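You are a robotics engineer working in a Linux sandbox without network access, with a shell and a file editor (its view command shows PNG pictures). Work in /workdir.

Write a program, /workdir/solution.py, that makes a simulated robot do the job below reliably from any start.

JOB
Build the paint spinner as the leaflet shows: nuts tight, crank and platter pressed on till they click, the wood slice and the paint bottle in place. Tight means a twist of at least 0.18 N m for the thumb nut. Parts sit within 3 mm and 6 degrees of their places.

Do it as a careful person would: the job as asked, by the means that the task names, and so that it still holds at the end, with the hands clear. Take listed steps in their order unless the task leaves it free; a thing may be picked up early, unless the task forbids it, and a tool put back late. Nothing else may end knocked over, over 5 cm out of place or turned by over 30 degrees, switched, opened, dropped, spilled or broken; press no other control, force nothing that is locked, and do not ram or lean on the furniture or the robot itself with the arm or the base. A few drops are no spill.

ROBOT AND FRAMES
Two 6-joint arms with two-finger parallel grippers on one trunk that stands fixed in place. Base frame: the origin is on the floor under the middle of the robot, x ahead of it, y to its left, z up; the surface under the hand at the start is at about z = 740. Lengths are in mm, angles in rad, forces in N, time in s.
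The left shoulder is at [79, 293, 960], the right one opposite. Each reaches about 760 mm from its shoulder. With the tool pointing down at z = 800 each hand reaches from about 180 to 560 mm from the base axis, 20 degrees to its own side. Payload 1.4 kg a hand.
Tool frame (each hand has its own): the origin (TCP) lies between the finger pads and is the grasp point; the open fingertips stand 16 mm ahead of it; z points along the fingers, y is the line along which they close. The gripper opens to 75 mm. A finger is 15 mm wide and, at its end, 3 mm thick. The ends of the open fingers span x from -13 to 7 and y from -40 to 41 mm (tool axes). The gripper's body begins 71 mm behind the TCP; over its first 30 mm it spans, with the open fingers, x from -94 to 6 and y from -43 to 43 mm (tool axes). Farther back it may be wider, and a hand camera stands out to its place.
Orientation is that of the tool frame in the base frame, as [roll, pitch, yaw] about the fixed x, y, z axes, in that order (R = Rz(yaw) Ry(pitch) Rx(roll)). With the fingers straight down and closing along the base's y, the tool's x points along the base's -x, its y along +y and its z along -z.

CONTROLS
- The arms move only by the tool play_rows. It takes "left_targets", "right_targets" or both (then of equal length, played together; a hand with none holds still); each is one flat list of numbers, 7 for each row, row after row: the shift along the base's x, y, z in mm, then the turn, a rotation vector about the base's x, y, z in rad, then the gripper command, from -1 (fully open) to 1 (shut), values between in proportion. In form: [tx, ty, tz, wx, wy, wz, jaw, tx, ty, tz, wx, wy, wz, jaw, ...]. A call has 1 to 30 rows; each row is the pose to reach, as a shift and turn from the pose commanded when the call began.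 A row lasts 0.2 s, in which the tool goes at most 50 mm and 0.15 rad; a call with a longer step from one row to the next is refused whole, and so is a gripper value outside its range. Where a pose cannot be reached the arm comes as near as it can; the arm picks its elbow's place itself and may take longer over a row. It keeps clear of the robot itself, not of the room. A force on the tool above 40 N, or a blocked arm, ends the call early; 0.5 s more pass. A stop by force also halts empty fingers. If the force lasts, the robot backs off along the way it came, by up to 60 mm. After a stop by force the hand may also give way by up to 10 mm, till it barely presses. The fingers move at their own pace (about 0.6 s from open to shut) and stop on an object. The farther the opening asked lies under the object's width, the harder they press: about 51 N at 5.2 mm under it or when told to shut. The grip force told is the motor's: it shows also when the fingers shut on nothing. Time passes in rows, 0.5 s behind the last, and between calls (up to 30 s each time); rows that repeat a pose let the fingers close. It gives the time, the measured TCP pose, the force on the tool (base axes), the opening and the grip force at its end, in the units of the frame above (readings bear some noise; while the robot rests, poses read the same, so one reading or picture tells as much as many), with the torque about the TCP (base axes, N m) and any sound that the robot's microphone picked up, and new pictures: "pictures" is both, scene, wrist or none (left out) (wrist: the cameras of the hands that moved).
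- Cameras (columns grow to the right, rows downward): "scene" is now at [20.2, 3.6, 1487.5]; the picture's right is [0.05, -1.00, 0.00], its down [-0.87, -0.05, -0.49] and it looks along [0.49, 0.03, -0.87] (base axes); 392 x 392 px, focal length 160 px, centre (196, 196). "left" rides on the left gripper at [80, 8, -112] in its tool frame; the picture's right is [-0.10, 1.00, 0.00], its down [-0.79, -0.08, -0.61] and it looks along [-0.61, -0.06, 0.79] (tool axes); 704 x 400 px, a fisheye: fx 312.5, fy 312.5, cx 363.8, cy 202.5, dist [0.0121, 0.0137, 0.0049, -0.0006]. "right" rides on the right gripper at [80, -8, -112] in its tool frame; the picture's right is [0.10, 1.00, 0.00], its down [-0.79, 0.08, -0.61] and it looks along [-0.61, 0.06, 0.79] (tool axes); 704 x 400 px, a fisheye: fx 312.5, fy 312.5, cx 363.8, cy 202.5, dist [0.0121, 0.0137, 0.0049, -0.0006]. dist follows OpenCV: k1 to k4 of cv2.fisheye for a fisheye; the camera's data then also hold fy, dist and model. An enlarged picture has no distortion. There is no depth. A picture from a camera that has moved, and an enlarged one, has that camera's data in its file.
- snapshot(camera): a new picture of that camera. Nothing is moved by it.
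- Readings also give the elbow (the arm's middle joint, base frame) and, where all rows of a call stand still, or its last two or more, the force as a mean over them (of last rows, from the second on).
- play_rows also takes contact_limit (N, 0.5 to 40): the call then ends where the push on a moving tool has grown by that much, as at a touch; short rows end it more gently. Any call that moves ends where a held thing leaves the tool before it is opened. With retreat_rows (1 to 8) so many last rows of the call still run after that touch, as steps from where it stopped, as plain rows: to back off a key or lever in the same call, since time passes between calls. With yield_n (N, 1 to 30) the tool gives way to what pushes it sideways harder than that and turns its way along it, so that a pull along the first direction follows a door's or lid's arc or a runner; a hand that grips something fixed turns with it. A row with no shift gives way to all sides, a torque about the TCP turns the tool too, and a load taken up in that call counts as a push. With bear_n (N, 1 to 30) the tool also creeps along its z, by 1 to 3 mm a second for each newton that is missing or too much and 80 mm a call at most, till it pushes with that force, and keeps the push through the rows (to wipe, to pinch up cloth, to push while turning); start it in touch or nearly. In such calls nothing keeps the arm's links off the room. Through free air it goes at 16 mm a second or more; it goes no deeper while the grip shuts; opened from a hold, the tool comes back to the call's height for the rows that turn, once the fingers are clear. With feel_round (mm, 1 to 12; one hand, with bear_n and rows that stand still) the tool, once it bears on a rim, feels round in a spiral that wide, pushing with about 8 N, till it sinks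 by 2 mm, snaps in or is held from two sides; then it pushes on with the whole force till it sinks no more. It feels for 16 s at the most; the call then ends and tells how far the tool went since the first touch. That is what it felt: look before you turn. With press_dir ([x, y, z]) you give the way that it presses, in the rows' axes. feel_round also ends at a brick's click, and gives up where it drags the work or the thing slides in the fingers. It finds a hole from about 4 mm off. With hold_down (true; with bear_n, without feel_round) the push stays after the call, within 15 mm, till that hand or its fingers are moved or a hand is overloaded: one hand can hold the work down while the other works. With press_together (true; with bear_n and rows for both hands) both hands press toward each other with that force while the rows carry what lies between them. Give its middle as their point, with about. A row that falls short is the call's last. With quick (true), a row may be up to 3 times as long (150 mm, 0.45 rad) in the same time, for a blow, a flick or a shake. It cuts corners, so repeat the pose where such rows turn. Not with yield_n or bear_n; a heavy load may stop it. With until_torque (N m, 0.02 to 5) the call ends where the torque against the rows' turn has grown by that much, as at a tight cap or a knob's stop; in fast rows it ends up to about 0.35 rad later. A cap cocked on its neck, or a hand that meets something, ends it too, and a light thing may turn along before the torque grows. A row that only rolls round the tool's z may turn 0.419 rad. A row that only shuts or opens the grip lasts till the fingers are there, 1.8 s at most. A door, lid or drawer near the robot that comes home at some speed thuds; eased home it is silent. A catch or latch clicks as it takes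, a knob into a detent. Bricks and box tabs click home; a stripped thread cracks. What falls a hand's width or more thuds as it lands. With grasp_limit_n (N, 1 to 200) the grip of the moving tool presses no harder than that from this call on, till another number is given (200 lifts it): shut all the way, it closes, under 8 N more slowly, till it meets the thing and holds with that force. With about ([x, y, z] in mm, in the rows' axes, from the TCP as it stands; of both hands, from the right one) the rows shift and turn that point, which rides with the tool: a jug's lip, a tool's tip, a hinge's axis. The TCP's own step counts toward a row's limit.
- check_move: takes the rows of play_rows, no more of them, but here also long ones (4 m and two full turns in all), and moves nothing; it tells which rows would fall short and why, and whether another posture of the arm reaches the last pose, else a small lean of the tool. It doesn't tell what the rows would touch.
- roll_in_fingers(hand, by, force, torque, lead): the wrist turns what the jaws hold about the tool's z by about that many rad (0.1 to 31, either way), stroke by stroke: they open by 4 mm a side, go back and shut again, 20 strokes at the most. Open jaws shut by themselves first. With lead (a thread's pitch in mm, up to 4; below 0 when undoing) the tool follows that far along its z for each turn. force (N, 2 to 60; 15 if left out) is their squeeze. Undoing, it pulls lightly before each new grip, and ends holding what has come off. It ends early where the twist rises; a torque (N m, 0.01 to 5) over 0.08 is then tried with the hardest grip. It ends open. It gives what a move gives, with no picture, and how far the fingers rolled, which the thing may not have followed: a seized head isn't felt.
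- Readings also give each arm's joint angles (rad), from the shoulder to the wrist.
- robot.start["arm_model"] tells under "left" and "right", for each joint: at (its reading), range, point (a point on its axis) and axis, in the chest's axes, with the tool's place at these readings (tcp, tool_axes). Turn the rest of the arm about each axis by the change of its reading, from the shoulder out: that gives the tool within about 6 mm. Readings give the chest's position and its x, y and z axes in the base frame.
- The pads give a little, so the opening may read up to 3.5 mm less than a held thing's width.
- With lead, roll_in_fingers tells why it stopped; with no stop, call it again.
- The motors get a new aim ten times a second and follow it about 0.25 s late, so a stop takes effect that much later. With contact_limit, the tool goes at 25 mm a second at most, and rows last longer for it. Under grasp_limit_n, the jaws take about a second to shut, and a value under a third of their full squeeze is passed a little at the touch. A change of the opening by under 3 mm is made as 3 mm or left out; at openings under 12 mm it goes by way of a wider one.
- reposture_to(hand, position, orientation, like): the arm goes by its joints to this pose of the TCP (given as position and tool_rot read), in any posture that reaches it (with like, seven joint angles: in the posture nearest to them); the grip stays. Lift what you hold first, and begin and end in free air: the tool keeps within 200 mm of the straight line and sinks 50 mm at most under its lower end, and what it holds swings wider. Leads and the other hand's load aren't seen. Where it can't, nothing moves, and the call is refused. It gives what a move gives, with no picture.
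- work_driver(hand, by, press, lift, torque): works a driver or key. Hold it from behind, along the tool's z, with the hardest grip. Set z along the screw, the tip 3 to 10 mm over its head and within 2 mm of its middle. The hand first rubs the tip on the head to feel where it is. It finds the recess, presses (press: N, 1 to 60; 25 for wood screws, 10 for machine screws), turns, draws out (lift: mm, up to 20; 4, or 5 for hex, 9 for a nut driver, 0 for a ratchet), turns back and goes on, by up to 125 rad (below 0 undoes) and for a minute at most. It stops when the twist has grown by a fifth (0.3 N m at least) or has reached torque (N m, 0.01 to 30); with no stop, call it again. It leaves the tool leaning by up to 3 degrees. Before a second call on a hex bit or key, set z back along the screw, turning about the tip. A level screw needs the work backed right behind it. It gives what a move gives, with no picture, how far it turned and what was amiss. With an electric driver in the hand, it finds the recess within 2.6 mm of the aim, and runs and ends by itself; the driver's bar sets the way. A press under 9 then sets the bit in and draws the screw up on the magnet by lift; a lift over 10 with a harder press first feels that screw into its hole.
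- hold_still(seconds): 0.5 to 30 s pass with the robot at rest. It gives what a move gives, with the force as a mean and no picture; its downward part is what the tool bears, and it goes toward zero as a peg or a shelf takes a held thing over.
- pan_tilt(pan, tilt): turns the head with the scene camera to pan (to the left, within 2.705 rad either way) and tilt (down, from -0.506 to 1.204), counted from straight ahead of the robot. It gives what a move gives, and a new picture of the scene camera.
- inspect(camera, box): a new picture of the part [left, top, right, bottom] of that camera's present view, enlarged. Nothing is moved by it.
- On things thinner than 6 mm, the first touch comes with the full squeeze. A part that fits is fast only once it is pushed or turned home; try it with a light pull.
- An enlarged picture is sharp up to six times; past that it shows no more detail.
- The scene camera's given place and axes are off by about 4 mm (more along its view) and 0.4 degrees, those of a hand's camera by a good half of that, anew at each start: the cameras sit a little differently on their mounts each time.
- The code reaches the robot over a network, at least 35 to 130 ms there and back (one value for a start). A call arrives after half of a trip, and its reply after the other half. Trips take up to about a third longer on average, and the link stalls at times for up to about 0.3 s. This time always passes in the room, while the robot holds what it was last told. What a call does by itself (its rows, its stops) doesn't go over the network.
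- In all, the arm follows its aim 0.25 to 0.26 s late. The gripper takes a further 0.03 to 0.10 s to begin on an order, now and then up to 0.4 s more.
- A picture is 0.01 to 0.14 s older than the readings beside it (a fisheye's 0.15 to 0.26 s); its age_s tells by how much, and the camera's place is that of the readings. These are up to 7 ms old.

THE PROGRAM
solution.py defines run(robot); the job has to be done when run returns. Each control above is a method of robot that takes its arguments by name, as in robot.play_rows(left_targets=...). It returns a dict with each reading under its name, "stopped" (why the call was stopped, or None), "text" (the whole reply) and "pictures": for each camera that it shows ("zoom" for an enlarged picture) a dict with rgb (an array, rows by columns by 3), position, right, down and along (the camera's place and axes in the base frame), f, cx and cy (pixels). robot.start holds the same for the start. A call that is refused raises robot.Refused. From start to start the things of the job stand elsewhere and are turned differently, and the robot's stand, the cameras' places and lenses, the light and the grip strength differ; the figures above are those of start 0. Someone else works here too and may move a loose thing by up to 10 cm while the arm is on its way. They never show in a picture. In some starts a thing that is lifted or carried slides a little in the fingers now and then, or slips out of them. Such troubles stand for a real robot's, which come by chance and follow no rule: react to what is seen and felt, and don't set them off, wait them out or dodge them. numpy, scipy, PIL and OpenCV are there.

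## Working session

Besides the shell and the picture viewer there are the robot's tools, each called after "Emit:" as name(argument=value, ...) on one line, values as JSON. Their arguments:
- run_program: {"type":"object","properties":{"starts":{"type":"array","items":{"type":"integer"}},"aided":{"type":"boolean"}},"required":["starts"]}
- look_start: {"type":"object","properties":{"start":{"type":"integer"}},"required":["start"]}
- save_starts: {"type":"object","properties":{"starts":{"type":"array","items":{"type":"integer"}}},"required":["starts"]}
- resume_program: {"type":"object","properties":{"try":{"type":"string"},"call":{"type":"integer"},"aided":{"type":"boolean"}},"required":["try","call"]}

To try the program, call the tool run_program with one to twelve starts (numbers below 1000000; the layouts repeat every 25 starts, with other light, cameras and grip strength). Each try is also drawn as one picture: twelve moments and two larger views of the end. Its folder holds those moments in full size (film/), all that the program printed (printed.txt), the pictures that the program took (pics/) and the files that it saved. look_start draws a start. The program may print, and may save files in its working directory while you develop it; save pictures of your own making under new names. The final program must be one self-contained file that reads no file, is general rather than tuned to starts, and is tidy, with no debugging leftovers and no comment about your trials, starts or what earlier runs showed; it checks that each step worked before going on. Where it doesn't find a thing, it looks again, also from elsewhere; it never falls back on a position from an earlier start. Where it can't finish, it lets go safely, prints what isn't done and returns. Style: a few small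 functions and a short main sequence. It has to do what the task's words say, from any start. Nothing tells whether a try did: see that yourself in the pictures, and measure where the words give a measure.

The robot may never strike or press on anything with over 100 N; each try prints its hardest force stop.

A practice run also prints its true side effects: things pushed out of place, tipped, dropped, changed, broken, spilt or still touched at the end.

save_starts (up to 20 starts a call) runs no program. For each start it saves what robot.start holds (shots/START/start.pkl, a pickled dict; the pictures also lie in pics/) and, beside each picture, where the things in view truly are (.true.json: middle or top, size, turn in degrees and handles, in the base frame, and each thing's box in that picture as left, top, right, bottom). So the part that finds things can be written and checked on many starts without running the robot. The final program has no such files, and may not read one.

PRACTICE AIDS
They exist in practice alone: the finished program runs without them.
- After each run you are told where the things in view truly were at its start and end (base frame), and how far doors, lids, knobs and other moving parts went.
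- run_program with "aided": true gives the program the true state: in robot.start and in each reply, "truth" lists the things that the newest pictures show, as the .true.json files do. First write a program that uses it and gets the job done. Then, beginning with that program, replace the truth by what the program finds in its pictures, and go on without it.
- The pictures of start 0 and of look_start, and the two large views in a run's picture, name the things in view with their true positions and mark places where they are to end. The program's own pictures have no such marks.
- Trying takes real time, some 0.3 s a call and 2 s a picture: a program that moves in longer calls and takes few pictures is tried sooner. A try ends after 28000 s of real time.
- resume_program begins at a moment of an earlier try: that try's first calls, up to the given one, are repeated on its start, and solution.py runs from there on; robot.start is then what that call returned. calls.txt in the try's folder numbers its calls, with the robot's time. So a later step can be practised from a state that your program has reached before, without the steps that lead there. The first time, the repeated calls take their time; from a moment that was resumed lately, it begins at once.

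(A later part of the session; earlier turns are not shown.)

```bash
cd /workdir; cat dev/src/f_survey.py dev/src/g_plan.py
```

```text
# ---------------------------------------------------------------- finding the parts on the table

CLEAR = 1.35    # score of a sighting that leaves no doubt


def colour_gap(logs):
    """Brightness and two colour differences, weighted by how steady each is."""
    return np.stack([logs[..., 1] / 1.5, logs[..., 0] - logs[..., 1], logs[..., 1] - logs[..., 2]], axis=-1)


def disc(radius):
    return cv2.getStructuringElement(cv2.MORPH_ELLIPSE, (2 * radius + 1,) * 2)


class Survey:
    """What one map of the table shows."""

    COARSE, MIDDLE = 3, np.s_[300:600, 400:1100]

    def __init__(self, table, top=None):
        self.table, self.directions = table, edge_directions(table.view, 1.0)
        self.logs = np.log(blur(table.rgb, 0.8) + 10)
        self.wood = np.median(self.logs[self.MIDDLE][table.seen[self.MIDDLE]], axis=0) + 0 * self.logs
        for _ in range(2):
            small = blur(self.logs[::8, ::8].copy(), 10, self.wooden()[::8, ::8])
            self.wood = cv2.resize(small, self.logs.shape[1::-1])
        self.top = self.table_top() if top is None else top & table.seen
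        self.unclaimed = self.top.copy()

    def wooden(self):
        light, red, yellow = np.moveaxis(colour_gap(self.logs - self.wood), -1, 0)
        return (light > -0.27) & (light < 0.2) & (np.abs(red) < 0.15) & (yellow > -0.1) & (yellow < 0.6) & self.table.seen

    def table_top(self):
        wood = cv2.morphologyEx(self.wooden().astype(np.uint8), cv2.MORPH_CLOSE, disc(4))
        _, labels, stats, _ = cv2.connectedComponentsWithStats(cv2.morphologyEx(wood, cv2.MORPH_OPEN, disc(12)))
        wood = labels == 1 + stats[1:, cv2.CC_STAT_AREA].argmax()
        rows, columns = (np.flatnonzero(count > 0.4 * count.max()) for count in (wood.sum(axis=1), wood.sum(axis=0)))
        top = np.zeros_like(wood)
        top[rows[0]:, columns[0]:columns[-1]] = True
        return top & self.table.seen

    def likeness(self, tint):
        """How near each pixel comes to a colour, give or take some gloss on a strong one."""
        gaps, gloss = [], 25 * np.ptp(tint)
        for extra in (-gloss, 0, gloss):
            expected = np.log(np.clip(np.exp(self.wood + np.float32(tint)) + extra, 15, 265), dtype=np.float32)
            gaps.append((colour_gap(self.logs - expected) ** 2).sum(axis=2))
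        return np.exp(-np.min(gaps, axis=0) / np.float32(0.05 ** 2 + 0.2 * (colour_gap(np.array(tint)) ** 2).sum()))

    def candidates(self, kind, carried):
        """Poses at which the map has a patch of the kind's size, in its colour or those of the kinds that it carries."""
        layers, step = kind.shape.layers[:None if kind.fallen else 1], self.COARSE
        like = np.max([self.likeness(shown.tint) for shown in {kind, *carried}], axis=0)
        like = cv2.blur(like * self.unclaimed, (step, step))[::step, ::step]
        half = int(kind.shape.radius / step) + 4
        turns = np.arange(0, 2 * np.pi, 5 * DEG) if kind.symmetry in (1, 2) else [0.0]
        scores = []
        for turn in turns:
            inside = np.zeros((2 * half + 1,) * 2, np.float32)
            for layer in layers:
                outline = (layer.loops[0] @ rot(-UP * turn)[:2, :2])[:, ::-1] / step + half
                cv2.fillPoly(inside, [np.int32(outline * 8)], 1, shift=3)
            around = cv2.dilate(inside, disc(3)) - inside
            scores.append(cv2.filter2D(like, -1, inside / inside.sum() - 0.7 * around / around.sum()))
        best, which = np.max(scores, axis=0), np.argmax(scores, axis=0)
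        while best.max() > 0.06:
            row, column = np.unravel_index(best.argmax(), best.shape)
            ray = self.table.grid[row * step, column * step] - self.table.eye
            x, y, _ = self.table.eye + ray * (1 + 0.7 * layers[0].high / ray[2])
            yield upright(x, y, TABLE_Z, turns[which[row, column]]), best[row, column]
            cv2.circle(best, (int(column), int(row)), half - 2, 0, -1)

    def sightings(self, kind, shape, carried, last):
        """Where the map shows this shape, and how clearly. The last poses, where given, are tried first."""
        step, turns = 2.5 / shape.radius, all_turns(kind)
        if kind in (BASE, COVER, CRANK):
            span = 22 if carried else 13 if kind is CRANK else 6
            turns = [flip + turn * step for flip in (0, np.pi) for turn in range(-span, span + 1)]
        patches = itertools.islice(self.candidates(kind, carried), 25)
        for frame, colour in itertools.chain([(frame, None) for frame in last], patches):
            scope = (8, np.arange(-2, 3) * step) if colour is None else (32 if carried else 9, turns)
            score, frame = search(self.table.view, shape, frame, *scope, directions=self.directions)
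            frame, share = refine([self.table.view], shape, frame, ON_TABLE)
            if kind.fallen or min(score, share) > 0.35:
                yield score + share + 0.5 * (colour or 0) + (kind is BASE and score > 0.45), Thing(kind, frame, shape)

    def find(self, kind, count, shape, carried=(), last=()):
        """Up to count things of a kind, the clearest first: upright ones or, failing these, fallen ones."""
        found = []
        for way, least in (kind, 0), *((fall, 1.2) for fall in kind.falls):
            clear = [thing for score, thing in found if score > CLEAR]
            self.claim(clear)
            for entry in self.sightings(way, way.shape if way.fallen else shape, carried, last) if len(clear) < count else ():
                note("   sighting", way.name, kind.falls.index(way), entry[1].frame[:2, 3], entry[0]) if way.fallen and entry[0] > 1.1 else 0  # dbg
                found += [entry] * int(entry[0] > least)
                found = [(score, thing) for score, thing in found
                         if not any(more > score and apart(other.frame, thing.frame) < shape.radius for more, other in found)]
                if sum(score > CLEAR for score, _ in found) >= count:
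                    break
        return self.claim([thing for _, thing in sorted(found, key=lambda entry: -entry[0])[:count]])

    def claim(self, things):
        self.unclaimed &= self.table.view.without(things, 2).free > 0
        return things

    def leaflet(self):
        """The leaflet at the back of the table as a wall, unless it stands beyond the map."""
        light, _, yellow = np.moveaxis(colour_gap(self.logs - self.wood), -1, 0)
        paper = (light > 0.05) & (yellow < -0.17) & self.unclaimed & (cv2.erode(np.uint8(self.top), disc(15)) > 0)
        paper = cv2.morphologyEx(np.uint8(paper), cv2.MORPH_CLOSE, disc(5))
        count, labels, stats, _ = cv2.connectedComponentsWithStats(cv2.morphologyEx(paper, cv2.MORPH_OPEN, disc(2)))
        wide = [k for k in range(1, count) if stats[k, cv2.CC_STAT_WIDTH] > 140]
        if not wide:
            return []
        points = np.argwhere(np.isin(labels, wide)) + self.table.ORIGIN
        outline = cv2.convexHull(np.int32(np.vstack([points, points + (60, 0)])))[:, 0].astype(float)
        self.unclaimed &= cv2.fillConvexPoly(np.ones_like(paper), np.int32(outline - self.table.ORIGIN)[:, ::-1], 0) > 0
        middle = outline.mean(axis=0)
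        return [Thing(None, upright(*middle, TABLE_Z), Shape(Layer(0, 300, outline - middle)))]


def turns_of(kind):
    """Turns to try for a thing whose yaw matters only through its teeth."""
    return np.arange(-3, 3) / 6 * 2 * np.pi / kind.symmetry if kind.symmetry > 2 else [0.0]


def all_turns(kind):
    return np.arange(0, 2 * np.pi / kind.symmetry, 2.5 / kind.shape.radius) if kind.symmetry in (1, 2) else turns_of(kind)


# ---------------------------------------------------------------- planning who grips what, and how

TILTS = np.array([-32, -22, -12, 0, 10, 20, 30, 37, 42, 47, 50, 53, 55, 57, 59, 61]) * DEG
RELAY_COST = 4.0


@dataclass
class Carry:
    """One arm takes a thing, with the tool at grip in the thing's frame, from one pose to another."""
    cost: float
    arm: Arm = None
    key: tuple = None
    pinch: Pinch = None
    grip: np.ndarray = None
    start: np.ndarray = None
    end: np.ndarray = None
    to_seat: bool = False


def grips_of(kind):
    """Poses of the tool in the thing's frame, their tilts and their pinches. A steep grip reaches for a far thing,
    and takes it high enough to keep the camera off the table."""
    grips = []
    for pinch, tilt in itertools.product(kind.pinches, TILTS):
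        height, short = pinch.height - 7.5 * min(tilt, 0), max(6 - 7.7 * tilt, 0)
        needed = 88 * np.sin(tilt) - 114 * np.cos(tilt) - 2
        if needed > max(height, min(height + 12, kind.shape.height - 6)):
            continue
        for turn in pinch.turns:
            rotation, lowest = tool_rotation(turn, tilt), [*pinch.at, max(height, needed)] - rot(UP * turn)[:, 0] * short
            grips.append((pose(lowest - rotation @ [FINGER[0, 1], 0, FINGER[0, 0]], rotation), tilt, pinch))
    return map(np.array, zip(*grips))


def reach_costs(arms, tools, rise, spare=1.0):
    """For each arm, the cost of working at these tool poses and up to rise above them."""
    low = tools.reshape(-1, 4, 4)
    costs = []
    for arm in arms:
        joints, stretch = arm.joints(low)
        fine = arm.reaches(low, spare) & arm.reaches(pose(UP * rise) @ low, spare)
        fine &= (np.abs(joints[5]) < 1.92 - 0.25 * spare) & (np.abs(joints[4]) < 1.0) & (joints[3] > -1.3)
        cost = 0.25 * joints[5] ** 2 + (np.maximum(stretch - 485 + 40 * spare, 0) / 28) ** 2 + np.maximum(stretch - 502, 0)
        costs.append(np.where(fine, cost, np.inf))
    return np.reshape(costs, (2, *tools.shape[:-2]))


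def clearances(tools, width, things):
    """How near the hand comes to any of the things at each tool pose; the fingertips may skim a surface."""
    points = hand_points(width) @ tools[:, :3, :3].transpose(0, 2, 1) + tools[:, None, :3, 3]
    points[..., 2] = np.maximum(points[..., 2], points[..., 2].min(axis=1, keepdims=True) + 6)
    gaps = np.full(points.shape[:2], 15.0)
    for thing in things:
        if np.linalg.norm(tools[0, :2, 3] - thing.frame[:2, 3]) < thing.shape.radius + 280:
            local = apply(inv(thing.frame), points)
            near = (np.hypot(local[..., 0], local[..., 1]) < thing.shape.radius + 15) & (local[..., 2] < thing.shape.height + 15)
            gaps[near] = np.min([gaps[near]] + [layer.gap(local[near]) for layer in thing.shape.layers], axis=0)
    return gaps.min(axis=1)


class Holds:
    """The cost of each arm's each grip on a thing at one pose, and the turn of the thing that goes with it.
    The hand has to reach up to rise above it; a tilt of lean costs 1."""

    def __init__(self, arms, kind, frame, obstacles, rise=30, lean=0.7, spare=1.0):
        self.arms, self.kind, (self.grips, tilts, self.pinches), frames = arms, kind, grips_of(kind), kind.alike(frame)
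        tools = frames @ self.grips[:, None]
        costs = reach_costs(arms, tools, rise, spare) + ((tilts / lean) ** 2 + 8 * np.maximum(tilts - 0.8, 0))[:, None]
        gaps = np.zeros(costs.shape[1:])
        for pinch in kind.pinches:
            usable = (costs.min(axis=0) < 50) & (self.pinches == pinch)[:, None]
            if usable.any():
                gaps[usable] = clearances(tools[usable], pinch.opening, obstacles)
        costs += np.where(gaps > 2, 6 / np.maximum(gaps, 2), np.inf)
        self.costs, self.frames = costs.min(axis=2), frames[costs.argmin(axis=2)]
        self.costs += 1.5 * (self.pinches != kind.pinches[0])
        self.costs += [[0.7 * arm.misses[kind, number] for number in range(len(tilts))] for arm in arms]

    def carry_to(self, other):
        costs = self.costs + other.costs
        side, k = best = np.unravel_index(costs.argmin(), costs.shape)
        return Carry(costs[best], self.arms[side], (self.kind, k), self.pinches[k], self.grips[k],
                     self.frames[best], other.frames[best])


def room_at(table, top, obstacles, shape, frames):
    """How far a shape at each of these poses stays from the obstacles and the table's edge."""
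    free = np.uint8(top)
    for thing in obstacles:
        cv2.fillConvexPoly(free, cv2.convexHull(np.int32(table.cell(apply(thing.frame, thing.shape.hull))[:, ::-1])), 0)
    cells = table.cell(shape.footprint() @ frames[:, :3, :3].transpose(0, 2, 1) + frames[:, None, :3, 3])
    return cv2.distanceTransform(free, cv2.DIST_L2, 5)[cells[..., 0], cells[..., 1]].min(axis=1)


def table_poses(xs, ys, yaws):
    turns = np.array([upright(0, 0, 0, yaw) for yaw in yaws])
    return (np.array([upright(x, y, TABLE_Z) for x in xs for y in ys])[:, None] @ turns).reshape(-1, 4, 4)


def plan_relay(bench, thing, here, seated, keep_out=()):
    """Carry a thing to a free spot from where it goes on to its seat most easily."""
    kind, others = thing.kind, bench.others(thing)
    yaws = yaw_of(thing.frame) + np.arange(24 if kind.symmetry == 1 else 1) * 15 * DEG
    spots = table_poses(np.arange(200, 640, 20), np.arange(-540, 541, 30), yaws)
    room = room_at(bench.table, bench.top, others + list(keep_out), thing.shape, spots)
    spots, room = spots[room > 14], room[room > 14]
    extra = 25 / room + np.linalg.norm(spots[:, :2, 3] - thing.frame[:2, 3], axis=1) / 500
    grips, tilts, _ = grips_of(kind)
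    frames = kind.alike(spots)[:, ::3]
    rough = np.dstack([reach_costs(bench.arms, frames @ grip, 30).min(axis=2) for grip in grips]) + (tilts / 0.7) ** 2
    first, second = ((rough + holds.costs[:, None]).min(axis=(0, 2)) for holds in (here, seated))
    carries = []
    for k in np.argsort(first + np.minimum(second, 3 * RELAY_COST) + extra)[:12]:
        there = Holds(bench.arms, kind, spots[k], others + list(keep_out))
        carries.append(here.carry_to(there))
        carries[-1].cost += min(there.carry_to(seated).cost, 3 * RELAY_COST) + extra[k] + RELAY_COST
    return min(carries, key=lambda carry: carry.cost, default=Carry(np.inf))


def holds_on(bench, thing, obstacles):
    return Holds(bench.arms, thing.kind, thing.frame, obstacles, 10, spare=0.1)


def plan_aside(bench, thing, site, keep_out):
    """Carry a thing to a free spot that suits a base at this site."""
    seat = next(seat for seat in bench.steps if seat.kind is thing.kind.part)
    seated = Holds(bench.arms, thing.kind, site @ seat.frame(), [], seat.entry + 15, 0.25)
    return plan_relay(bench, thing, holds_on(bench, thing, bench.things), seated, keep_out)


def walled_in(bench, thing):
    """Whether the spinner, by the time that the thing is needed, will bar the hand's way to it."""
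    turn = max(number for number, seat in enumerate(bench.steps) if seat.kind is thing.kind.part)
    built = Thing(BASE, bench.base.frame, assembly(bench.steps[:turn]))
    now, then = (holds_on(bench, thing, [base]).costs.min() for base in (bench.base, built))
    return then > now + 2 * RELAY_COST


def blocker_of(bench, thing):
    """A part that has to go before the hand can get at a thing, or None."""
    def free(obstacles):
        return np.isfinite(holds_on(bench, thing, obstacles).costs.min())

    near = sorted(bench.loose(), key=lambda other: apart(other.frame, thing.frame))[1:6]
    return None if free(bench.things) else next((other for other in near if free(bench.others(other))), None)


def plan_carry(bench, thing, seat):
    """Straight to the seat where that is easy, else by way of the table."""
    here = holds_on(bench, thing, bench.things)
    seated = Holds(bench.arms, thing.kind, bench.base.frame @ seat.frame(), bench.others(thing), seat.entry + 15, 0.25)
    direct = here.carry_to(seated)
    direct.to_seat = True
    if direct.cost < seated.costs.min() + RELAY_COST + 3:
        return direct
    return min(direct, plan_relay(bench, thing, here, seated), key=lambda carry: carry.cost)


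def tipped_back(thing, angle):
    """The pose over the table of a fallen part that is turned by an angle toward upright."""
    turned = pose(rotation=rot([0, -angle, 0]))
    return shifted(turned, -UP * apply(turned @ thing.shape.rest, thing.shape.whole.hull)[:, 2].min())


def plan_tumble(bench, thing):
    """Carry a fallen part to a free spot, turned about the line between the fingers as near upright as the hand can.
    Failing that, lay it where this can be done."""
    here, lean, others = holds_on(bench, thing, bench.things), lean_of(thing.shape.rest), bench.others(thing)
    spots = table_poses(np.arange(200, 600, 40), np.arange(-520, 521, 40), np.arange(12) * 30 * DEG)
    room = room_at(bench.table, bench.top, others, thing.shape, spots)
    spots, extra = spots[room > 25], 100 / room[room > 25]
    extra += np.linalg.norm(spots[:, :2, 3] - thing.frame[:2, 3], axis=1) / 500
    later = reach_costs(bench.arms, spots @ here.grips[0], 30).min(axis=0) + 3 * RELAY_COST
    carries = []
    for k in np.flatnonzero(np.isfinite(here.costs.min(axis=0))):
        grip, pinch = here.grips[k], here.pinches[k]
        angles = [angle for angle in np.arange(lean, min(lean - 20 * DEG, 65 * DEG), -2 * DEG)
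                  if apply(tipped_back(thing, angle) @ grip, hand_points(pinch.opening))[:, 2].min() > 1]
        for angle in angles[:1] + angles[4:5] + [0]:
            ends = spots @ tipped_back(thing, angle)
            costs = reach_costs(bench.arms, ends @ grip, 30) + here.costs[:, k, None] + extra
            costs += (lean - angle) / (3 * DEG) + (0 if angle else later)
            carries += [Carry(costs[side, n], bench.arms[side], (thing.kind, k), pinch, grip, here.frames[side, k], ends[n])
                        for side in (0, 1) for n in np.argsort(costs[side])[:60] if np.isfinite(costs[side, n])]
    return next((carry for carry in sorted(carries, key=lambda carry: carry.cost)
                 if clearances((carry.end @ carry.grip)[None], carry.pinch.opening, others)[0] > 8), Carry(np.inf))


def sweep(start, end):
    """Poses on the way between two poses on the table."""
    turn = wrap(yaw_of(end) - yaw_of(start))
    return [upright(*(start[:3, 3] + part * (end[:3, 3] - start[:3, 3])), yaw_of(start) + part * turn)
            for part in np.linspace(0, 1, 6)]


def board_gaps(frames, thing):
    points = apply(thing.frame, thing.shape.footprint())
    return np.array([BASE.shape.layers[0].gap(apply(inv(frame), points)).min() for frame in frames])


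def in_the_way(bench, site):
    """The things that the base would come too near on its way to a site."""
    frames, found = sweep(bench.base.frame, site), []
    for thing in bench.others(bench.base):
        if min(apart(frame, thing.frame) for frame in frames) < BASE.shape.radius + thing.shape.radius + 20:
            gaps = board_gaps(frames, thing)
            if gaps[1:].min() < min(19, gaps[0] - 1):
                found.append(thing)
    return found


def strain(arms, sites):
    """How hard the pins of a base at these poses are to reach."""
    total = 0
    for x in STUDS + AXLES:
        pins = (sites @ [x, ROW_Y, 0, 1])[:, :2]
        reach = np.min([np.linalg.norm(pins - (SHOULDER[arm.side] + arm.slip)[:2], axis=1) for arm in arms], axis=0)
        total += (np.maximum(reach - 430, 0) / 12 if x in STUDS else np.maximum(reach - 450, 0) / 22) ** 2
    return total


def leaves_room(bench, site):
    """Whether a hand can set the sleeves, beside the gears, on a base at this site."""
    built = [Thing(BASE, site, assembly([seat for seat in bench.steps if seat.kind in GEARS]))]
    return all(Holds(bench.arms, SLEEVE, site @ seat.frame(), built, 60, 0.1, 1.8).costs.min() < 15
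               for seat in bench.steps if seat.kind is SLEEVE)


def plan_site(bench):
    """Where the base is best built on: where it stands, or near by once some things are out of the way."""
    base = bench.base.frame
    sites = table_poses(base[0, 3] + np.arange(-240, 1, 10), base[1, 3] + np.arange(-160, 161, 20),
                        yaw_of(base) + np.arange(-9, 10) * 10 * DEG)
    sites = sites[(room_at(bench.table, bench.top, [], BASE.shape, sites) > 10) & (strain(bench.arms, sites) < 6)]
    corners = BASE.shape.layers[0].hull[::6]
    best = strain(bench.arms, base[None])[0] + 50 * (not leaves_room(bench, base)), base
    costs = [RELAY_COST + np.linalg.norm(apply(site, corners) - apply(base, corners), axis=1).max() / 80 for site in sites]
    for cost, k in sorted(zip(costs + strain(bench.arms, sites), range(len(sites))))[:400]:
        if cost < best[0]:
            cost += sum(RELAY_COST / 2 if thing.kind else np.inf for thing in in_the_way(bench, sites[k]))
            if cost < best[0] and leaves_room(bench, sites[k]):
                best = cost, sites[k]
    return best[1]
```

```bash
cd /workdir; cat dev/src/h_bench.py; sed -n 1,200p dev/src/i_hand.py
```

```text
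# ---------------------------------------------------------------- the robot at its table

NEAR_TABLE = (2.0, 2.0, 0.1, 1e-3, 1e-3, 0.05)
LYING = (2.0, 2.0, 0.1, 0.01, 0.01, 0.05)
PADS = pose((2, -10, 0), rot([-np.pi / 2, 0, 0]))    # the tool frame in one that has the pads' faces level
IN_HAND = (2.0, 2.0, 0.3, 0.02, 0.02, 0.1)


def fit_on_table(views, kind, shape, frame, others):
    freedom = LYING if kind.fallen else NEAR_TABLE
    frame, share = refine(views, shape, frame, freedom, others)
    return (frame, share) if kind is BASE else refine(views[1:], shape, frame, freedom, others, (0.8, 0.6))


class Bench:
    """The robot, the table and where the things on it are believed to be."""

    def __init__(self, robot):
        self.robot, self.state = robot, robot.start
        self.arms = [Arm(self, side) for side in SHOULDER]
        self.base, self.steps = Thing(BASE, np.eye(4), BASE.shape), leaflet_steps()
        self.things, self.mounted, self.parked, self.scene_error = [], [], set(), np.zeros(6)
        self.clicked, self.doubtful = False, None    # doubtful: a seat on which its part may have been left
        self.dropped = set()

    def call(self, control, **arguments):
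        try:
            reply = getattr(self.robot, control)(**arguments)
        except self.robot.Refused as refusal:
            raise Failure(f"{control} was refused: {refusal}") from None
        if "left_position" in reply:
            self.state = reply
        self.clicked |= any(sound in str(reply.get("heard")) for sound in ("snap", "click"))
        return reply

    def others(self, thing):
        return [other for other in self.things if other is not thing]

    def loose(self):
        return [thing for thing in self.others(self.base) if thing.kind]

    def found(self, kind):
        return [thing for thing in self.things if thing.kind is kind]

    def unfitted(self, kind):
        return kind.count - sum(seat.kind is kind for seat in self.mounted)

    def count_in(self, thing, seat, frame):
        """From now on the thing, at this pose on the base, is a part of it."""
        seat.yaw = yaw_of(frame)
        self.mounted.append(seat)
        self.things, self.doubtful = self.others(thing), None
        self.base.shape = assembly(self.mounted)

    def travel(self, arm, target):
        """Up, across and down, clear of all that stands near the way."""
        here, needed = arm.tool(), 0.0
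        way = np.linspace(here[:2, 3], target[:2, 3], 12)
        for thing in self.others(arm.held):
            if thing.kind and np.linalg.norm(way - thing.frame[:2, 3], axis=1).min() < thing.shape.radius + 140:
                needed = max(needed, thing.shape.height)
        points = np.vstack([hand_points(75)] + ([apply(arm.grasp, arm.held.shape.hull)] if arm.held else []))
        ends = [shifted(end, UP * max(0, TABLE_Z + needed + 22 - apply(end, points)[:, 2].min())) for end in (here, target)]
        arm.move(*ends, target)

    def park(self, arm):
        if arm not in self.parked:
            self.travel(arm, pose((200, 540 * arm.sign, 960), tool_rotation(0.9 * arm.sign, 0)))
            self.parked.add(arm)

    def make_way_for(self, arm, grip=None):
        self.park(self.arms[arm is self.arms[0]])
        self.parked.discard(arm)
        arm.last_grip = grip

    def scene_pictures(self):
        """Enlarged pictures that cover the table."""
        for arm in self.arms:
            self.park(arm)
        whole = View(self.call("pan_tilt", pan=0.0, tilt=1.0)["pictures"]["scene"])
        (_, far), (_, near), (left, _), (right, _) = whole.project(
            [(870, 0, TABLE_Z), (190, 0, TABLE_Z), (400, 660, TABLE_Z), (400, -660, TABLE_Z)])
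        return [View(self.call("inspect", camera="scene", box=[u, v, u + 76, v + 76])["pictures"]["zoom"])
                for v in np.arange(far, near - 10, 68) for u in np.linspace(max(0, left), min(392, right) - 76, 5)]

    def map_table(self, views, kinds):
        self.table = TableMap([view.nudged(self.scene_error) for view in views])
        survey = Survey(self.table)
        carried = [seat.kind for seat in self.steps if seat in self.mounted or seat is self.doubtful]
        last = [on_table(self.base.frame)] if carried else []
        bases = survey.find(BASE, 1, self.base.shape, carried, last)
        if not bases:
            raise Failure("the base is not to be seen")
        self.base, self.top = bases[0], survey.top
        self.things = bases + survey.find(GUARD, self.unfitted(GUARD), GUARD.shape) + survey.leaflet()
        self.things += [thing for kind in kinds for thing in survey.find(kind, self.unfitted(kind), kind.shape)]
        self.table.learn_grain(cv2.erode(np.uint8(survey.unclaimed & survey.wooden()), disc(3)) > 0)

    def calibrate(self):
        """Measure the scene camera's tilt and height, and then each arm's error, by the hands' first pictures."""
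        def located():
            starts = [(arm, arm.first_view.without(self.things, 4)) for arm in self.arms]
            return {arm: view for arm, view in starts if self.table.locate(view, 30) is not None}

        views, self.scene_error = self.scene_pictures(), np.zeros(6)
        self.map_table(views, ())
        starts = list(located().values())
        self.scene_error = np.r_[0, 0, 0, self.table.tilt_error(starts) if starts else (0, 0), 0]
        self.map_table(views, ())
        frame, _ = refine([self.table.view], BASE.shape, self.base.frame, (4, 4, 6, 1e-6, 1e-6, 0.02), windows=(1.5, 1, 1, 1))
        self.scene_error[2] = TABLE_Z - frame[2, 3]
        self.map_table(views, PARTS)
        for arm, view in located().items():
            arm.learn(view.frame, arm.first_reading)
            note("start error", arm.side, arm.slip, arm.twist[3:] / DEG)  # dbg
        note("scene error", len(starts), self.scene_error[2], self.scene_error[3:5] / DEG)  # dbg

    def survey(self):
        """Find all things anew."""
        self.map_table(self.scene_pictures(), PARTS)
        note("survey", len(self.things), self.base.frame[:2, 3], yaw_of(self.base.frame) / DEG)  # dbg

    def look(self, arm, *subjects):
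        """The hand camera's picture, placed by the table's grain, and an enlarged one round these points."""
        self.call("hold_still", seconds=0.5)
        wide = arm.picture()
        if arm.held:
            arm.held.frame = arm.tool() @ arm.grasp
        bare = wide.without(self.things, 4)
        if any(self.table.locate(bare, reach) is not None for reach in (12, 30)):
            arm.learn(bare.frame, arm.reading())
            wide.frame = bare.frame
            note("  fix", wide.call, self.table.quality, arm.slip, arm.twist[3:] / DEG)  # dbg
        else: note("  NO FIX", wide.call)  # dbg
        if arm.held:
            arm.held.frame = arm.tool() @ arm.grasp
            subjects += (apply(arm.held.frame, arm.held.shape.hull),)
        limit = np.array(wide.rgb.shape[1::-1]) - 1
        pixels = np.clip(wide.project(np.vstack(subjects)), 0, limit)
        low, high = pixels.min(axis=0), pixels.max(axis=0)
        size = np.clip((high - low).max() + 36, 120, limit[1])
        corner = np.clip((low + high - size) / 2, 0, limit - size)
        return wide, arm.picture([*corner, *(corner + size)])

    def find_again(self, arm, thing, views, reach, screens=(), felt=False):
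        """Bring the pose of a thing on the table up to date. One that is felt in the fingers needs no evidence."""
        others = [other for other in self.others(thing) if apart(other.frame, thing.frame) < 180] + list(screens)
        turns = np.arange(-2, 3) * 2.0 / thing.shape.radius if thing.kind.symmetry in (1, 2) else turns_of(thing.kind)
        frame = on_table(thing.frame) if thing.kind is BASE else thing.frame
        _, frame = search(views[0], thing.shape, frame, 1 if thing.kind.fallen else reach, turns, others)
        frame, share = fit_on_table(views, thing.kind, thing.shape, frame, others)
        note("  see", thing.kind.name, frame[:3, 3] - thing.frame[:3, 3], wrap(yaw_of(frame) - yaw_of(thing.frame)) / DEG, "ev%.2f" % evidence(views, thing.shape, frame, others), share)  # dbg
        shot(views, thing.shape, frame, others, share)  # dbg
        if not felt and evidence(views, thing.shape, frame, others) < thing.kind.least:
            raise Failure(f"the {thing.kind.name} is not where it was")
        thing.frame = frame

    def tell_side(self, thing, views):
        """Find out on which of its sides a part rests; False where the pictures do not show it at all."""
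        others, fits = [other for other in self.others(thing) if apart(other.frame, thing.frame) < 180], []
        for kind in thing.kind.part, *thing.kind.part.falls:
            for turns in filter(len, np.array_split(all_turns(kind), 4)):
                _, frame = search(views[0], kind.shape, on_table(thing.frame), 6 + kind.shape.radius // 3, turns, others)
                frame, share = fit_on_table(views, kind, kind.shape, frame, others)
                fits.append(((agreement(views[1], kind.shape, frame, others)[0] + 0.5 * share - 0.35).sum(), share, kind, frame))
        _, share, thing.kind, thing.frame = max(fits, key=lambda fit: fit[0])
        thing.shape = thing.kind.shape
        note(" SIDE", thing.kind.name, thing.frame[:2, 3], [thing.kind.part, *thing.kind.part.falls].index(thing.kind), np.array([max(f[0] for f in fits if f[2] is k) for k in (thing.kind.part, *thing.kind.part.falls)]), share + evidence(views[1:], thing.shape, thing.frame, others))  # dbg
        shot(views, thing.shape, thing.frame, others, share)  # dbg
        return share + evidence(views[1:], thing.shape, thing.frame, others) > 0.7

    def check_grasp(self, arm, views):
        """Bring the pose of the held thing in the hand up to date: it may have slid or swung between the pads."""
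        view, shape, grasp = copy.copy(views[1]), arm.held.shape, PADS @ arm.grasp
        view.frame, others = PADS @ arm.mount, [Thing(None, PADS @ inv(arm.tool()) @ self.base.frame, self.base.shape)]
        directions = edge_directions(view, scale_at(view, grasp)) * (view.free > 0)[..., None]
        swings = np.arange(-3, 4) * min(4 * DEG, 2.5 / shape.radius)
        slides = [search(view, shape, upright(0, 0, 0, swing) @ grasp, 14, directions=directions) for swing in swings]
        fits = [refine([view], shape, frame, IN_HAND, others, (1.5, 0.8, 0.6, 0.6))
                for frame in [grasp] + [frame for _, frame in sorted(slides, key=lambda slide: -slide[0])[:3]]]
        scores = [share + 0.5 * evidence([view], shape, frame, others) - 0.01 * apart(frame, grasp) for frame, share in fits]
        grasp, share = fits[np.argmax(scores - 0.03 * (np.arange(len(fits)) > 0))]
        grasp = inv(PADS) @ grasp
        note("  grasp", grasp[:3, 3] - arm.grasp[:3, 3], rotvec(grasp[:3, :3] @ arm.grasp[:3, :3].T) / DEG, share, arm.told("width"))  # dbg
        shot(views, arm.held.shape, arm.tool() @ grasp, (), share)  # dbg
        if share < 0.4:
            raise Failure(f"the {arm.held.kind.name} is not in the hand as it was")
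        arm.grasp, arm.held.frame = grasp, arm.tool() @ grasp


# ---------------------------------------------------------------- handling

TIGHT = 0.3       # twist to be read on a nut, the wrist's friction included
SLANT = 12 * DEG  # of a socket as it is set on its hub
LOOKOUTS = (300, 280), (460, 430), (460, 130)
TRIES = 9


def outline(thing):
    return apply(thing.frame, thing.shape.hull)


def raised(frame, height):
    return shifted(frame, UP * height)


def pick(bench, arm, thing, carry):
    kind, thing.frame, arm.pinch, arm.opening = thing.kind, carry.start, carry.pinch, carry.pinch.opening
    clear = max(30, thing.shape.height - carry.pinch.height + 20)
    bench.travel(arm, raised(thing.frame @ carry.grip, clear))
    bench.find_again(arm, thing, bench.look(arm, outline(thing)), 14)
    arm.settle(raised(thing.frame @ carry.grip, clear - 8), 3, 6)
    arm.move(raised(thing.frame @ carry.grip, 10), step=8)
    bench.find_again(arm, thing, bench.look(arm, outline(thing)), 4)
    arm.settle(raised(thing.frame @ carry.grip, -1), 2.2, 2)
    if np.linalg.norm((arm.tool() - thing.frame @ carry.grip)[:3, 3]) > 5.5:
        raise Failure(f"the fingers do not get round the {kind.name}")
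    arm.set_jaw(0, grasp_limit_n=carry.pinch.squeeze)
    note(" width", arm.told("width"), arm.told("gripper_force"), arm.told("contact_force"))  # dbg
    if not arm.holds():
        raise Failure(f"the fingers missed the {kind.name}")
    bench.find_again(arm, thing, bench.look(arm, outline(thing)), 6, felt=True)
    arm.held, arm.grasp, arm.source = thing, inv(arm.tool()) @ thing.frame, thing.frame
    note(" picked", (arm.grasp @ carry.grip)[:3, 3], rotvec((arm.grasp @ carry.grip)[:3, :3]) / DEG)  # dbg


def let_go(arm):
    """Open the fingers and draw them up, clear of the thing."""
    thing, arm.held = arm.held, None
    thing.frame = arm.tool() @ arm.grasp
    arm.start_from_here()
    arm.move(raised(arm.tool(), -3))
    arm.set_jaw(arm.pinch.opening)
    arm.move(raised(arm.tool(), max(26, thing.shape.height - arm.pinch.height + 12)), step=10)


def put_down(bench, arm, frame):
    thing, unloaded = arm.held, arm.sag
    if thing.kind is BASE:
        arm.settle(raised(arm.tool(), 16), 6, 4)
        arm.move(raised(frame, 16) @ inv(arm.grasp), step=15)
        bench.look(arm)
    else:
        bench.travel(arm, raised(frame, 25) @ inv(arm.grasp))
        with suppress(Failure):
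            bench.check_grasp(arm, bench.look(arm))
    arm.settle(raised(frame, 14) @ inv(arm.grasp), 3, 5)
    arm.sag = unloaded
    arm.move(raised(frame, -6) @ inv(arm.grasp), step=3)
    let_go(arm)
    thing.frame = on_table(thing.frame)
    if thing.kind.fallen:
        thing.shape = Shape(ring(0, max(thing.shape.height, thing.kind.part.shape.height), 60))
    else:
        bench.find_again(arm, thing, bench.look(arm, outline(thing)), 10)


def meshing_yaw(bench, arm, seat, views):
    """The nearest turn of the held gear at which its teeth fall between those of the gear before it."""
    before = bench.mounted[-1]
    frame, _ = locate_on_seat(bench, before, views, [arm.held])
    before.yaw = yaw_of(frame)
    teeth = seat.kind.symmetry
    return seat.yaw + wrap((np.pi - before.kind.symmetry * before.yaw) / teeth - seat.yaw, 2 * np.pi / teeth)


def locate_on_seat(bench, seat, views, others=(), heights=(0,)):
    """The pose, on the base, of a part that should be on its seat, and the evidence for it."""
    shape, others, found = seat.kind.shape, [Thing(BASE, bench.base.frame, BASE.shape), *others], []
    for height in heights:
        _, frame = search(views[1], shape, raised(bench.base.frame @ seat.frame(), height), 0, turns_of(seat.kind), others)
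        found.append(refine(views[1:], shape, frame, (0.2, 0.2, 3, 0.02, 0.02, 0.05), others))
    frame, share = max(found, key=lambda entry: entry[1])
    shot(views, shape, frame, others, share)  # dbg
    return inv(bench.base.frame) @ frame, evidence(views, shape, frame, others)


def look_at_seat(bench, arm, seat, heights):
    """The pose, on the base, of the part on a seat, at one of about these heights; None if it is not there."""
    views = bench.look(arm, apply(bench.base.frame @ seat.frame(), seat.kind.shape.hull))
    bench.find_again(arm, bench.base, views, 10, [Thing(None, bench.base.frame @ seat.frame(), seat.kind.shape)])
    frame, seen = locate_on_seat(bench, seat, views, heights=heights)
    note(" SEATED", seat.kind.name, frame[:3, 3] - (seat.x, seat.y, seat.z), lean_of(frame) / DEG, wrap(yaw_of(frame) - seat.yaw) / DEG, seen)  # dbg
    return frame if seen > (0.2 if seat.kind is BOTTLE else 0.36) else None


def sits_well(seat, frame):
    return frame is not None and abs(frame[2, 3] - seat.z - seat.rise) < 2.5 and lean_of(frame) < 4 * DEG


def update_rise(bench, arm, seat):
    """Measure how far a part that is being screwed or pressed on still stands over its place."""
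    frame = look_at_seat(bench, arm, seat, (0, -2))
    if frame is None:
        raise Failure(f"the {seat.kind.name} is not to be seen on its seat")
    seat.rise, seat.yaw = frame[2, 3] - seat.z, yaw_of(frame)
    bench.base.shape = assembly(bench.mounted)


def hover(bench, arm, seat):
    """Bring the held part right over its seat, just clear of the pin. Returns the seat's pose."""
    height = seat.entry + 22
    bench.travel(arm, raised(bench.base.frame @ seat.frame(), height) @ inv(arm.grasp))
    for reach in (14, 3, 3, 3):
        views = bench.look(arm, apply(bench.base.frame @ seat.frame(), [[0, 0, 0]]))
        bench.check_grasp(arm, views)
        bench.find_again(arm, bench.base, views, reach)
        if seat.kind in GEARS[1:]:
            seat.yaw = meshing_yaw(bench, arm, seat, views)
        target = bench.base.frame @ seat.frame()
        miss = inv(target) @ arm.held.frame
        note(" hover", miss[:3, 3] - UP * seat.entry, rotvec(miss[:3, :3]) / DEG)  # dbg
        if reach == 3 and np.linalg.norm(miss[:2, 3]) < 1.5 and lean_of(miss) < 1.2 * DEG:
            break
        arm.settle(raised(target, seat.entry + 7) @ inv(arm.grasp), 1.2, 4)
    return target


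def offset_from(arm, target):
    return (arm.tool() @ arm.grasp - target)[:3, 3]


def slant_on(bench, arm, target, entry):
    """Tip a held socket so that its low side takes the hub's edge, draw it up against that and stand it upright."""
    def at(slant, forward, height, side=0.0):
        place = target[:3, 3] + forward * ahead + side * across + height * UP
        return pose(place, rot(np.cross(ahead, UP) * slant) @ target[:3, :3]) @ inv(arm.grasp)

    across = unit(arm.tool()[:3, 1] * [1, 1, 0])
    choices = []
    for ahead in np.cross(across, UP) * [[1], [-1]]:
        tools = np.array([at(SLANT, 0, entry), at(SLANT, 12, entry)])
        gap = clearances(tools, arm.pinch.width, bench.others(arm.held)).min()
        choices.append((min(gap, 6) - 20 * (~arm.reaches(tools, 0.2)).any(), ahead))
    ahead = max(choices, key=lambda choice: choice[0])[1]
    arm.settle(at(SLANT, -2.5, entry + 7), 1.2, 3)
    arm.move(at(SLANT, -2.5, entry - 12), step=3)
    note("  slant", ahead, offset_from(arm, target), arm.told("contact_force"))  # dbg
    draw = [(forward, 12) for forward in range(-2, 12)] + [(12, depth) for depth in (10, 8, 6, 5, 5, 8, 12)]
    arm.move(*(at(SLANT, forward, entry - depth, 1.5 * (-1) ** k) for k, (forward, depth) in enumerate(draw)),
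             step=4, pause=False)
    note("  drawn", offset_from(arm, target), arm.told("contact_force"))  # dbg
    arm.move(at(-SLANT / 5, 6, -9), at(0, 0, -8), step=2)
    note("  stood", offset_from(arm, target), arm.told("contact_force"))  # dbg


def rub_round(arm, target, height, aim, centre):
    """Move the held part in a spiral while it is pushed down toward a height over the target."""
    turns = np.arange(1, 25) * np.pi / 4
    spiral = (1.5 + 0.2 * turns)[:, None] * np.c_[np.cos(turns), np.sin(turns)] + centre
    arm.move(*(shifted(target, (*point, height)) @ inv(arm.grasp) for point in (*spiral, aim)), pause=False)
    note("  circled", offset_from(arm, target), arm.told("contact_force"))  # dbg


def sink(arm, target, entry, slack=1.5):
    """Lower the held part onto a pose under light pressure. Where it lands on the rim, lift it and aim off;
    where it catches, rub it round."""
    def at(height):
        return shifted(target, (*aim, height)) @ inv(arm.grasp)

    aim, pecks = np.zeros(2), 0
    while (before := offset_from(arm, target)[2]) > slack:
        arm.move(at(max(min(before - 13, entry - 9), -8)), step=3)
        *miss, height = offset_from(arm, target)
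        note("  sink", offset_from(arm, target), arm.told("contact_force"))  # dbg
        if height > max(slack, entry - 3) and pecks < 2:
            aim, pecks = aim - 0.8 * np.array(miss), pecks + 1
            arm.move(at(entry + 6), step=4)
            note("  peck", offset_from(arm, target), arm.told("contact_force"))  # dbg
        elif height > max(slack, before - 2):
            rub_round(arm, target, height - 10, aim, aim - miss)
            if offset_from(arm, target)[2] > height - 2:
                break


def mount(bench, arm, seat):
    thing, bench.doubtful = arm.held, seat
    for number in range(6):
        target = hover(bench, arm, seat)
        if seat.kind in (CRANK, PLATTER) and number % 3 < 2:
            slant_on(bench, arm, target, seat.entry)
        else:
            sink(arm, target, seat.entry)
        if seat.kind is GUARD:    # held by its wall, it can tip so far that the hand does not feel it rest on the collar
            rub_round(arm, target, -6, (0, 0), -offset_from(arm, target)[:2])
        if offset_from(arm, target)[2] < min(2.5, seat.entry / 2):
            break
        arm.start_from_here()
```

```bash
cd /workdir; sed -n 200,480p dev/src/i_hand.py
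```

```text
        arm.start_from_here()
        arm.move(raised(arm.tool(), 15), step=5)
    else:
        raise Failure(f"the {seat.kind.name} does not go onto its seat")
    let_go(arm)
    frame = look_at_seat(bench, arm, seat, (0, 3))
    if not sits_well(seat, frame):
        raise Failure(f"the {seat.kind.name} does not sit well")
    bench.count_in(thing, seat, frame)


def work_place(bench, kind, frame, lean):
    """The arm that works best at a pose on the base, and its tool's pose from there."""
    holds = Holds(bench.arms, kind, bench.base.frame @ frame, bench.others(bench.base) + [Thing(
        None, bench.base.frame, assembly([seat for seat in bench.mounted if seat.kind is not kind]))], 25, lean)
    carry = holds.carry_to(holds)
    if not np.isfinite(carry.cost):
        raise Failure(f"no arm reaches the {kind.name}")
    bench.make_way_for(carry.arm, carry.key)
    note("WORK", kind.name, carry.arm.side, np.arccos(-carry.grip[2, 2]) / DEG, carry.cost)  # dbg
    return carry.arm, inv(bench.base.frame @ frame) @ carry.start @ carry.grip


def twist_home(arm):
    """Turn the gripped nut on by small steps; True once it has held against the full twist twice running."""
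    start, firm = arm.tool(), 0
    for turn in np.arange(1, 13) * 0.03:
        arm.move(start @ upright(0, 0, 0, turn))
        note("  turn", turn / DEG, rotvec((inv(start) @ arm.tool())[:3, :3]) / DEG, np.array(arm.told("moment")) * 10, arm.told("contact_force"))  # dbg
        firm = firm + 1 if arm.told("moment")[2] > TIGHT else 0
        if firm >= 2 and turn > 0.13:
            return True
    return False


def tighten(bench, seat):
    """Screw a nut down, stroke by stroke, till it is tight."""
    def at(turn, height=0.0):
        return bench.base.frame @ upright(seat.x, seat.y, seat.z + seat.rise + height, turn) @ grip

    arm, grip = work_place(bench, NUT, upright(seat.x, seat.y, seat.z + seat.rise), 0.01)
    turns = np.linspace(1.4, -1.3, 28) - arm.joints(at(0))[0][5]
    barred = np.flatnonzero(~arm.reaches(np.array([at(turn, 3) for turn in turns]), 0.5))
    first, last = max(np.split(turns, barred), key=len)[[1, -1]]
    arm.pinch, tight = NUT.pinches[0], False
    arm.opening = arm.pinch.opening
    bench.travel(arm, at(first, 20))
    for stroke in range(26):
        if tight or stroke % 3 == 0:
            update_rise(bench, arm, seat)
        if tight and seat.rise < 2:
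            arm.move(at(first, 25), step=10)
            return
        arm.settle(at(first), 1.8, 2.5)
        arm.set_jaw(0, grasp_limit_n=200)
        note("  stroke", arm.told("width"), (inv(at(first)) @ arm.tool())[:3, 3], arm.told("contact_force"), np.array(arm.told("moment")) * 10)  # dbg
        if not arm.holds():
            raise Failure("the fingers missed the thumb nut")
        try:
            arm.move(at(last, -3), step=5 if seat.rise < 2 else 10, pause=False, until_torque=TIGHT)
            tight = False
        except Stopped:
            tight = twist_home(arm)
        note("  stroked", tight, arm.told("width"), rotvec((inv(at(0)) @ arm.tool())[:3, :3]) / DEG, (inv(at(0)) @ arm.tool())[:3, 3], arm.told("contact_force"), np.array(arm.told("moment")) * 10)  # dbg
        arm.start_from_here()
        arm.set_jaw(arm.pinch.opening)
        arm.move(at(first, 3), step=10)
    raise Failure("the thumb nut does not come tight")


def press_home(bench, seat):
    """Push on the middle of a part with the shut fingers, harder and harder, till it clicks."""
    def at(shift):
        return shifted(bench.base.frame @ top @ tip, shift)

    top = upright(seat.x, seat.y, seat.z + seat.rise + (19 if seat.kind is CRANK else 16.5))
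    arm, tip = work_place(bench, PUSH_POINT, top, 0.25)
    arm.opening = 0
    bench.travel(arm, at(28 * UP))
    update_rise(bench, arm, seat)
    arm.settle(at(6 * UP), 1.5, 3)
    push = -10 * UP
    while push[2] > -110 and not bench.clicked:
        arm.move(at(push), step=3)
        force = np.array(arm.told("contact_force"))
        note("  press", push, (arm.tool() - at(0))[:3, 3], rotvec((inv(at(0)) @ arm.tool())[:3, :3]) / DEG, force, arm.told("moment"))  # dbg
        push += [*(0.9 * force[:2]), -np.clip(34 - force[2], 2, 9)]
    arm.move(at(0), at(28 * UP), step=10)
    update_rise(bench, arm, seat)
    if not bench.clicked:
        raise Failure(f"the {seat.kind.name} has not clicked")


def carry_out(bench, thing, carry, seat=None):
    if not np.isfinite(carry.cost):
        raise Failure(f"no arm can take the {thing.kind.name} there")
    note("CARRY", thing.kind.name, carry.arm.side, np.arccos(-carry.grip[2, 2]) / DEG, carry.to_seat, carry.start[:2, 3], carry.end[:2, 3], carry.cost)  # dbg
    arm = carry.arm
    bench.make_way_for(arm, carry.key)
    pick(bench, arm, thing, carry)
    if carry.to_seat:
        seat.yaw = yaw_of(inv(bench.base.frame) @ carry.end)
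        mount(bench, arm, seat)
    else:
        put_down(bench, arm, carry.end)


def clear_way(bench, thing):
    """Move a part that keeps the hand from a thing; False where there is none."""
    if blocker := blocker_of(bench, thing):
        keep_out = Thing(None, thing.frame, Shape(ring(0, 1, 120)))
        carry_out(bench, blocker, plan_aside(bench, blocker, bench.base.frame, [keep_out]))
    return blocker is not None


def place_base(bench):
    site = plan_site(bench)
    if site is bench.base.frame:
        return
    keep_out = [Thing(None, frame, BASE.shape) for frame in sweep(bench.base.frame, site)]
    for thing in in_the_way(bench, site):
        carry_out(bench, thing, plan_aside(bench, thing, site, keep_out))
    here = Holds(bench.arms, BASE, bench.base.frame, bench.things)
    carry_out(bench, bench.base, here.carry_to(Holds(bench.arms, BASE, site, bench.others(bench.base))))
    bench.survey()


def fetch_early(bench):
    """Bring in the parts that would be shut off later."""
    for thing in bench.loose():
        if walled_in(bench, thing):
            built = Thing(None, bench.base.frame, assembly(bench.steps))
            carry_out(bench, thing, plan_aside(bench, thing, built.frame, [built]))


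def look_down_on(bench, top):
    """Bring a hand's camera over a pose that is given on the base."""
    arm, tip = work_place(bench, PUSH_POINT, top, 0.25)
    arm.opening = 75
    bench.travel(arm, raised(bench.base.frame @ top @ tip, 15))
    return arm


def left_on_seat(bench, seat):
    """The part that an earlier try may have left on or over its seat."""
    height = max(seat.z + seat.entry + seat.kind.shape.height, bench.base.shape.height)
    arm = look_down_on(bench, upright(seat.x, seat.y, height))
    frame = look_at_seat(bench, arm, seat, np.arange(0, seat.entry + 2, 2.5))
    return None if frame is None else Thing(seat.kind, bench.base.frame @ frame, seat.kind.shape)


def has_fallen(bench, thing):
    """Whether a part lies on another side than its underside. One that was dropped or seems to is seen from close by."""
    if not (thing.kind.fallen or thing.kind.falls and thing.kind in bench.dropped):
        return False
    arm = look_down_on(bench, inv(bench.base.frame) @ raised(on_table(thing.frame), thing.kind.part.shape.height + 10))
    if not bench.tell_side(thing, bench.look(arm, outline(thing))):
        bench.things.remove(thing)
        return False
    return thing.kind.fallen


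def stand_up(bench):
    """Turn the fallen parts upright again, by up to a quarter turn at a time."""
    for _ in range(5):
        thing = next((thing for thing in bench.loose() if has_fallen(bench, thing)), None)
        if thing is None:
            return
        bench.dropped.add(thing.kind.part)
        clear_way(bench, thing)
        carry_out(bench, thing, plan_tumble(bench, thing))
        bench.survey()
    raise Failure(f"the {thing.kind.name} does not stay upright")


def look_round(bench, kind):
    """Search with the hands' cameras, from several places, for a part that the scene camera does not show."""
    for (x, y), arm in itertools.product(LOOKOUTS, bench.arms):
        bench.make_way_for(arm)
        arm.opening = 75
        bench.travel(arm, pose((x, y * arm.sign, 930), TOOL_DOWN))
        survey = Survey(TableMap(bench.look(arm, outline(bench.base))[:1]), bench.top)
        survey.claim(bench.things)
        bench.things += [thing for thing in survey.find(kind, 1, kind.shape)
                         if evidence([survey.table.view], thing.shape, thing.frame) > 0.2]
        note("LOOKOUT", kind.name, arm.side, x, y, [t.frame[:2, 3] for t in bench.loose() if t.kind.part is kind])  # dbg
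        if any(thing.kind.part is kind for thing in bench.loose()):
            stand_up(bench)
        if bench.found(kind):
            return bench.found(kind)
    raise Failure(f"no {kind.name} is to be seen")


def fit_part(bench, seat):
    """Bring a part to its seat, by way of the table where one grip does not do."""
    unsure = bench.doubtful or len(bench.found(seat.kind)) < bench.unfitted(seat.kind)
    thing = left_on_seat(bench, seat) if unsure else None
    if thing is None:
        things = bench.found(seat.kind) or look_round(bench, seat.kind)
    elif sits_well(seat, inv(bench.base.frame) @ thing.frame):
        bench.count_in(thing, seat, inv(bench.base.frame) @ thing.frame)
        bench.survey()
        return
    else:
        things = [thing]
        bench.things.append(thing)
    for _ in range(4):
        carry, thing = min(((plan_carry(bench, thing, seat), thing) for thing in things), key=lambda plan: plan[0].cost)
        if not clear_way(bench, thing):
            carry_out(bench, thing, carry, seat)
            if carry.to_seat:
                return
    raise Failure(f"the {seat.kind.name} does not come within reach of its seat")


def back_off(bench):
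    """Put back or let go of what a hand holds, and lift it clear."""
    for arm in set(bench.arms) - bench.parked:
        arm.start_from_here()
        arm.misses[arm.last_grip] += 1
        arm.sag = arm.sag.clip(-0.004, 0.004)
        if arm.held and arm.holds():
            bench.doubtful = None
            arm.move(raised(arm.tool(), 10 if arm.held.kind is BASE else 30), step=5)
            put_down(bench, arm, arm.source)
        else:
            bench.dropped |= {arm.held.kind.part} if arm.held else set()
            arm.held = None
            arm.set_jaw(max(arm.opening, min(75, arm.told("width") + 14)))
            arm.move(raised(arm.tool(), 40), step=8)


def attempt(bench, step, *arguments):
    """Carry out a step; after a setback, free the hands, look round and begin it anew."""
    for number in range(1, TRIES + 1):
        try:
            if number > 1:
                note("RETRY", number)  # dbg
                back_off(bench)
                bench.survey()
                stand_up(bench)
            return step(bench, *arguments)
        except Failure as failure:
            print(f"Setback: {failure}")
            note("SETBACK", failure)  # dbg
            if number == TRIES:
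                raise


def build(bench):
    for step in Bench.calibrate, place_base, fetch_early:
        attempt(bench, step)
    for seat in bench.steps:
        checkpoint(bench, bench.steps)  # dbg
        bench.clicked = False
        attempt(bench, fit_part, seat)
        if seat.rise:
            attempt(bench, tighten if seat.kind is NUT else press_home, seat)


def run(robot):
    bench = Bench(robot)
    try:
        build(bench)
        print("The paint spinner is built.")
    except Failure as failure:
        missing = ", ".join(seat.kind.name for seat in bench.steps if seat not in bench.mounted)
        print(f"Not finished: {failure}. Not fitted: {missing or 'nothing'}.")
        with suppress(Failure):
            back_off(bench)
    for arm in bench.arms:
        with suppress(Failure):
            bench.park(arm)
    final_pictures(bench)  # dbg
```

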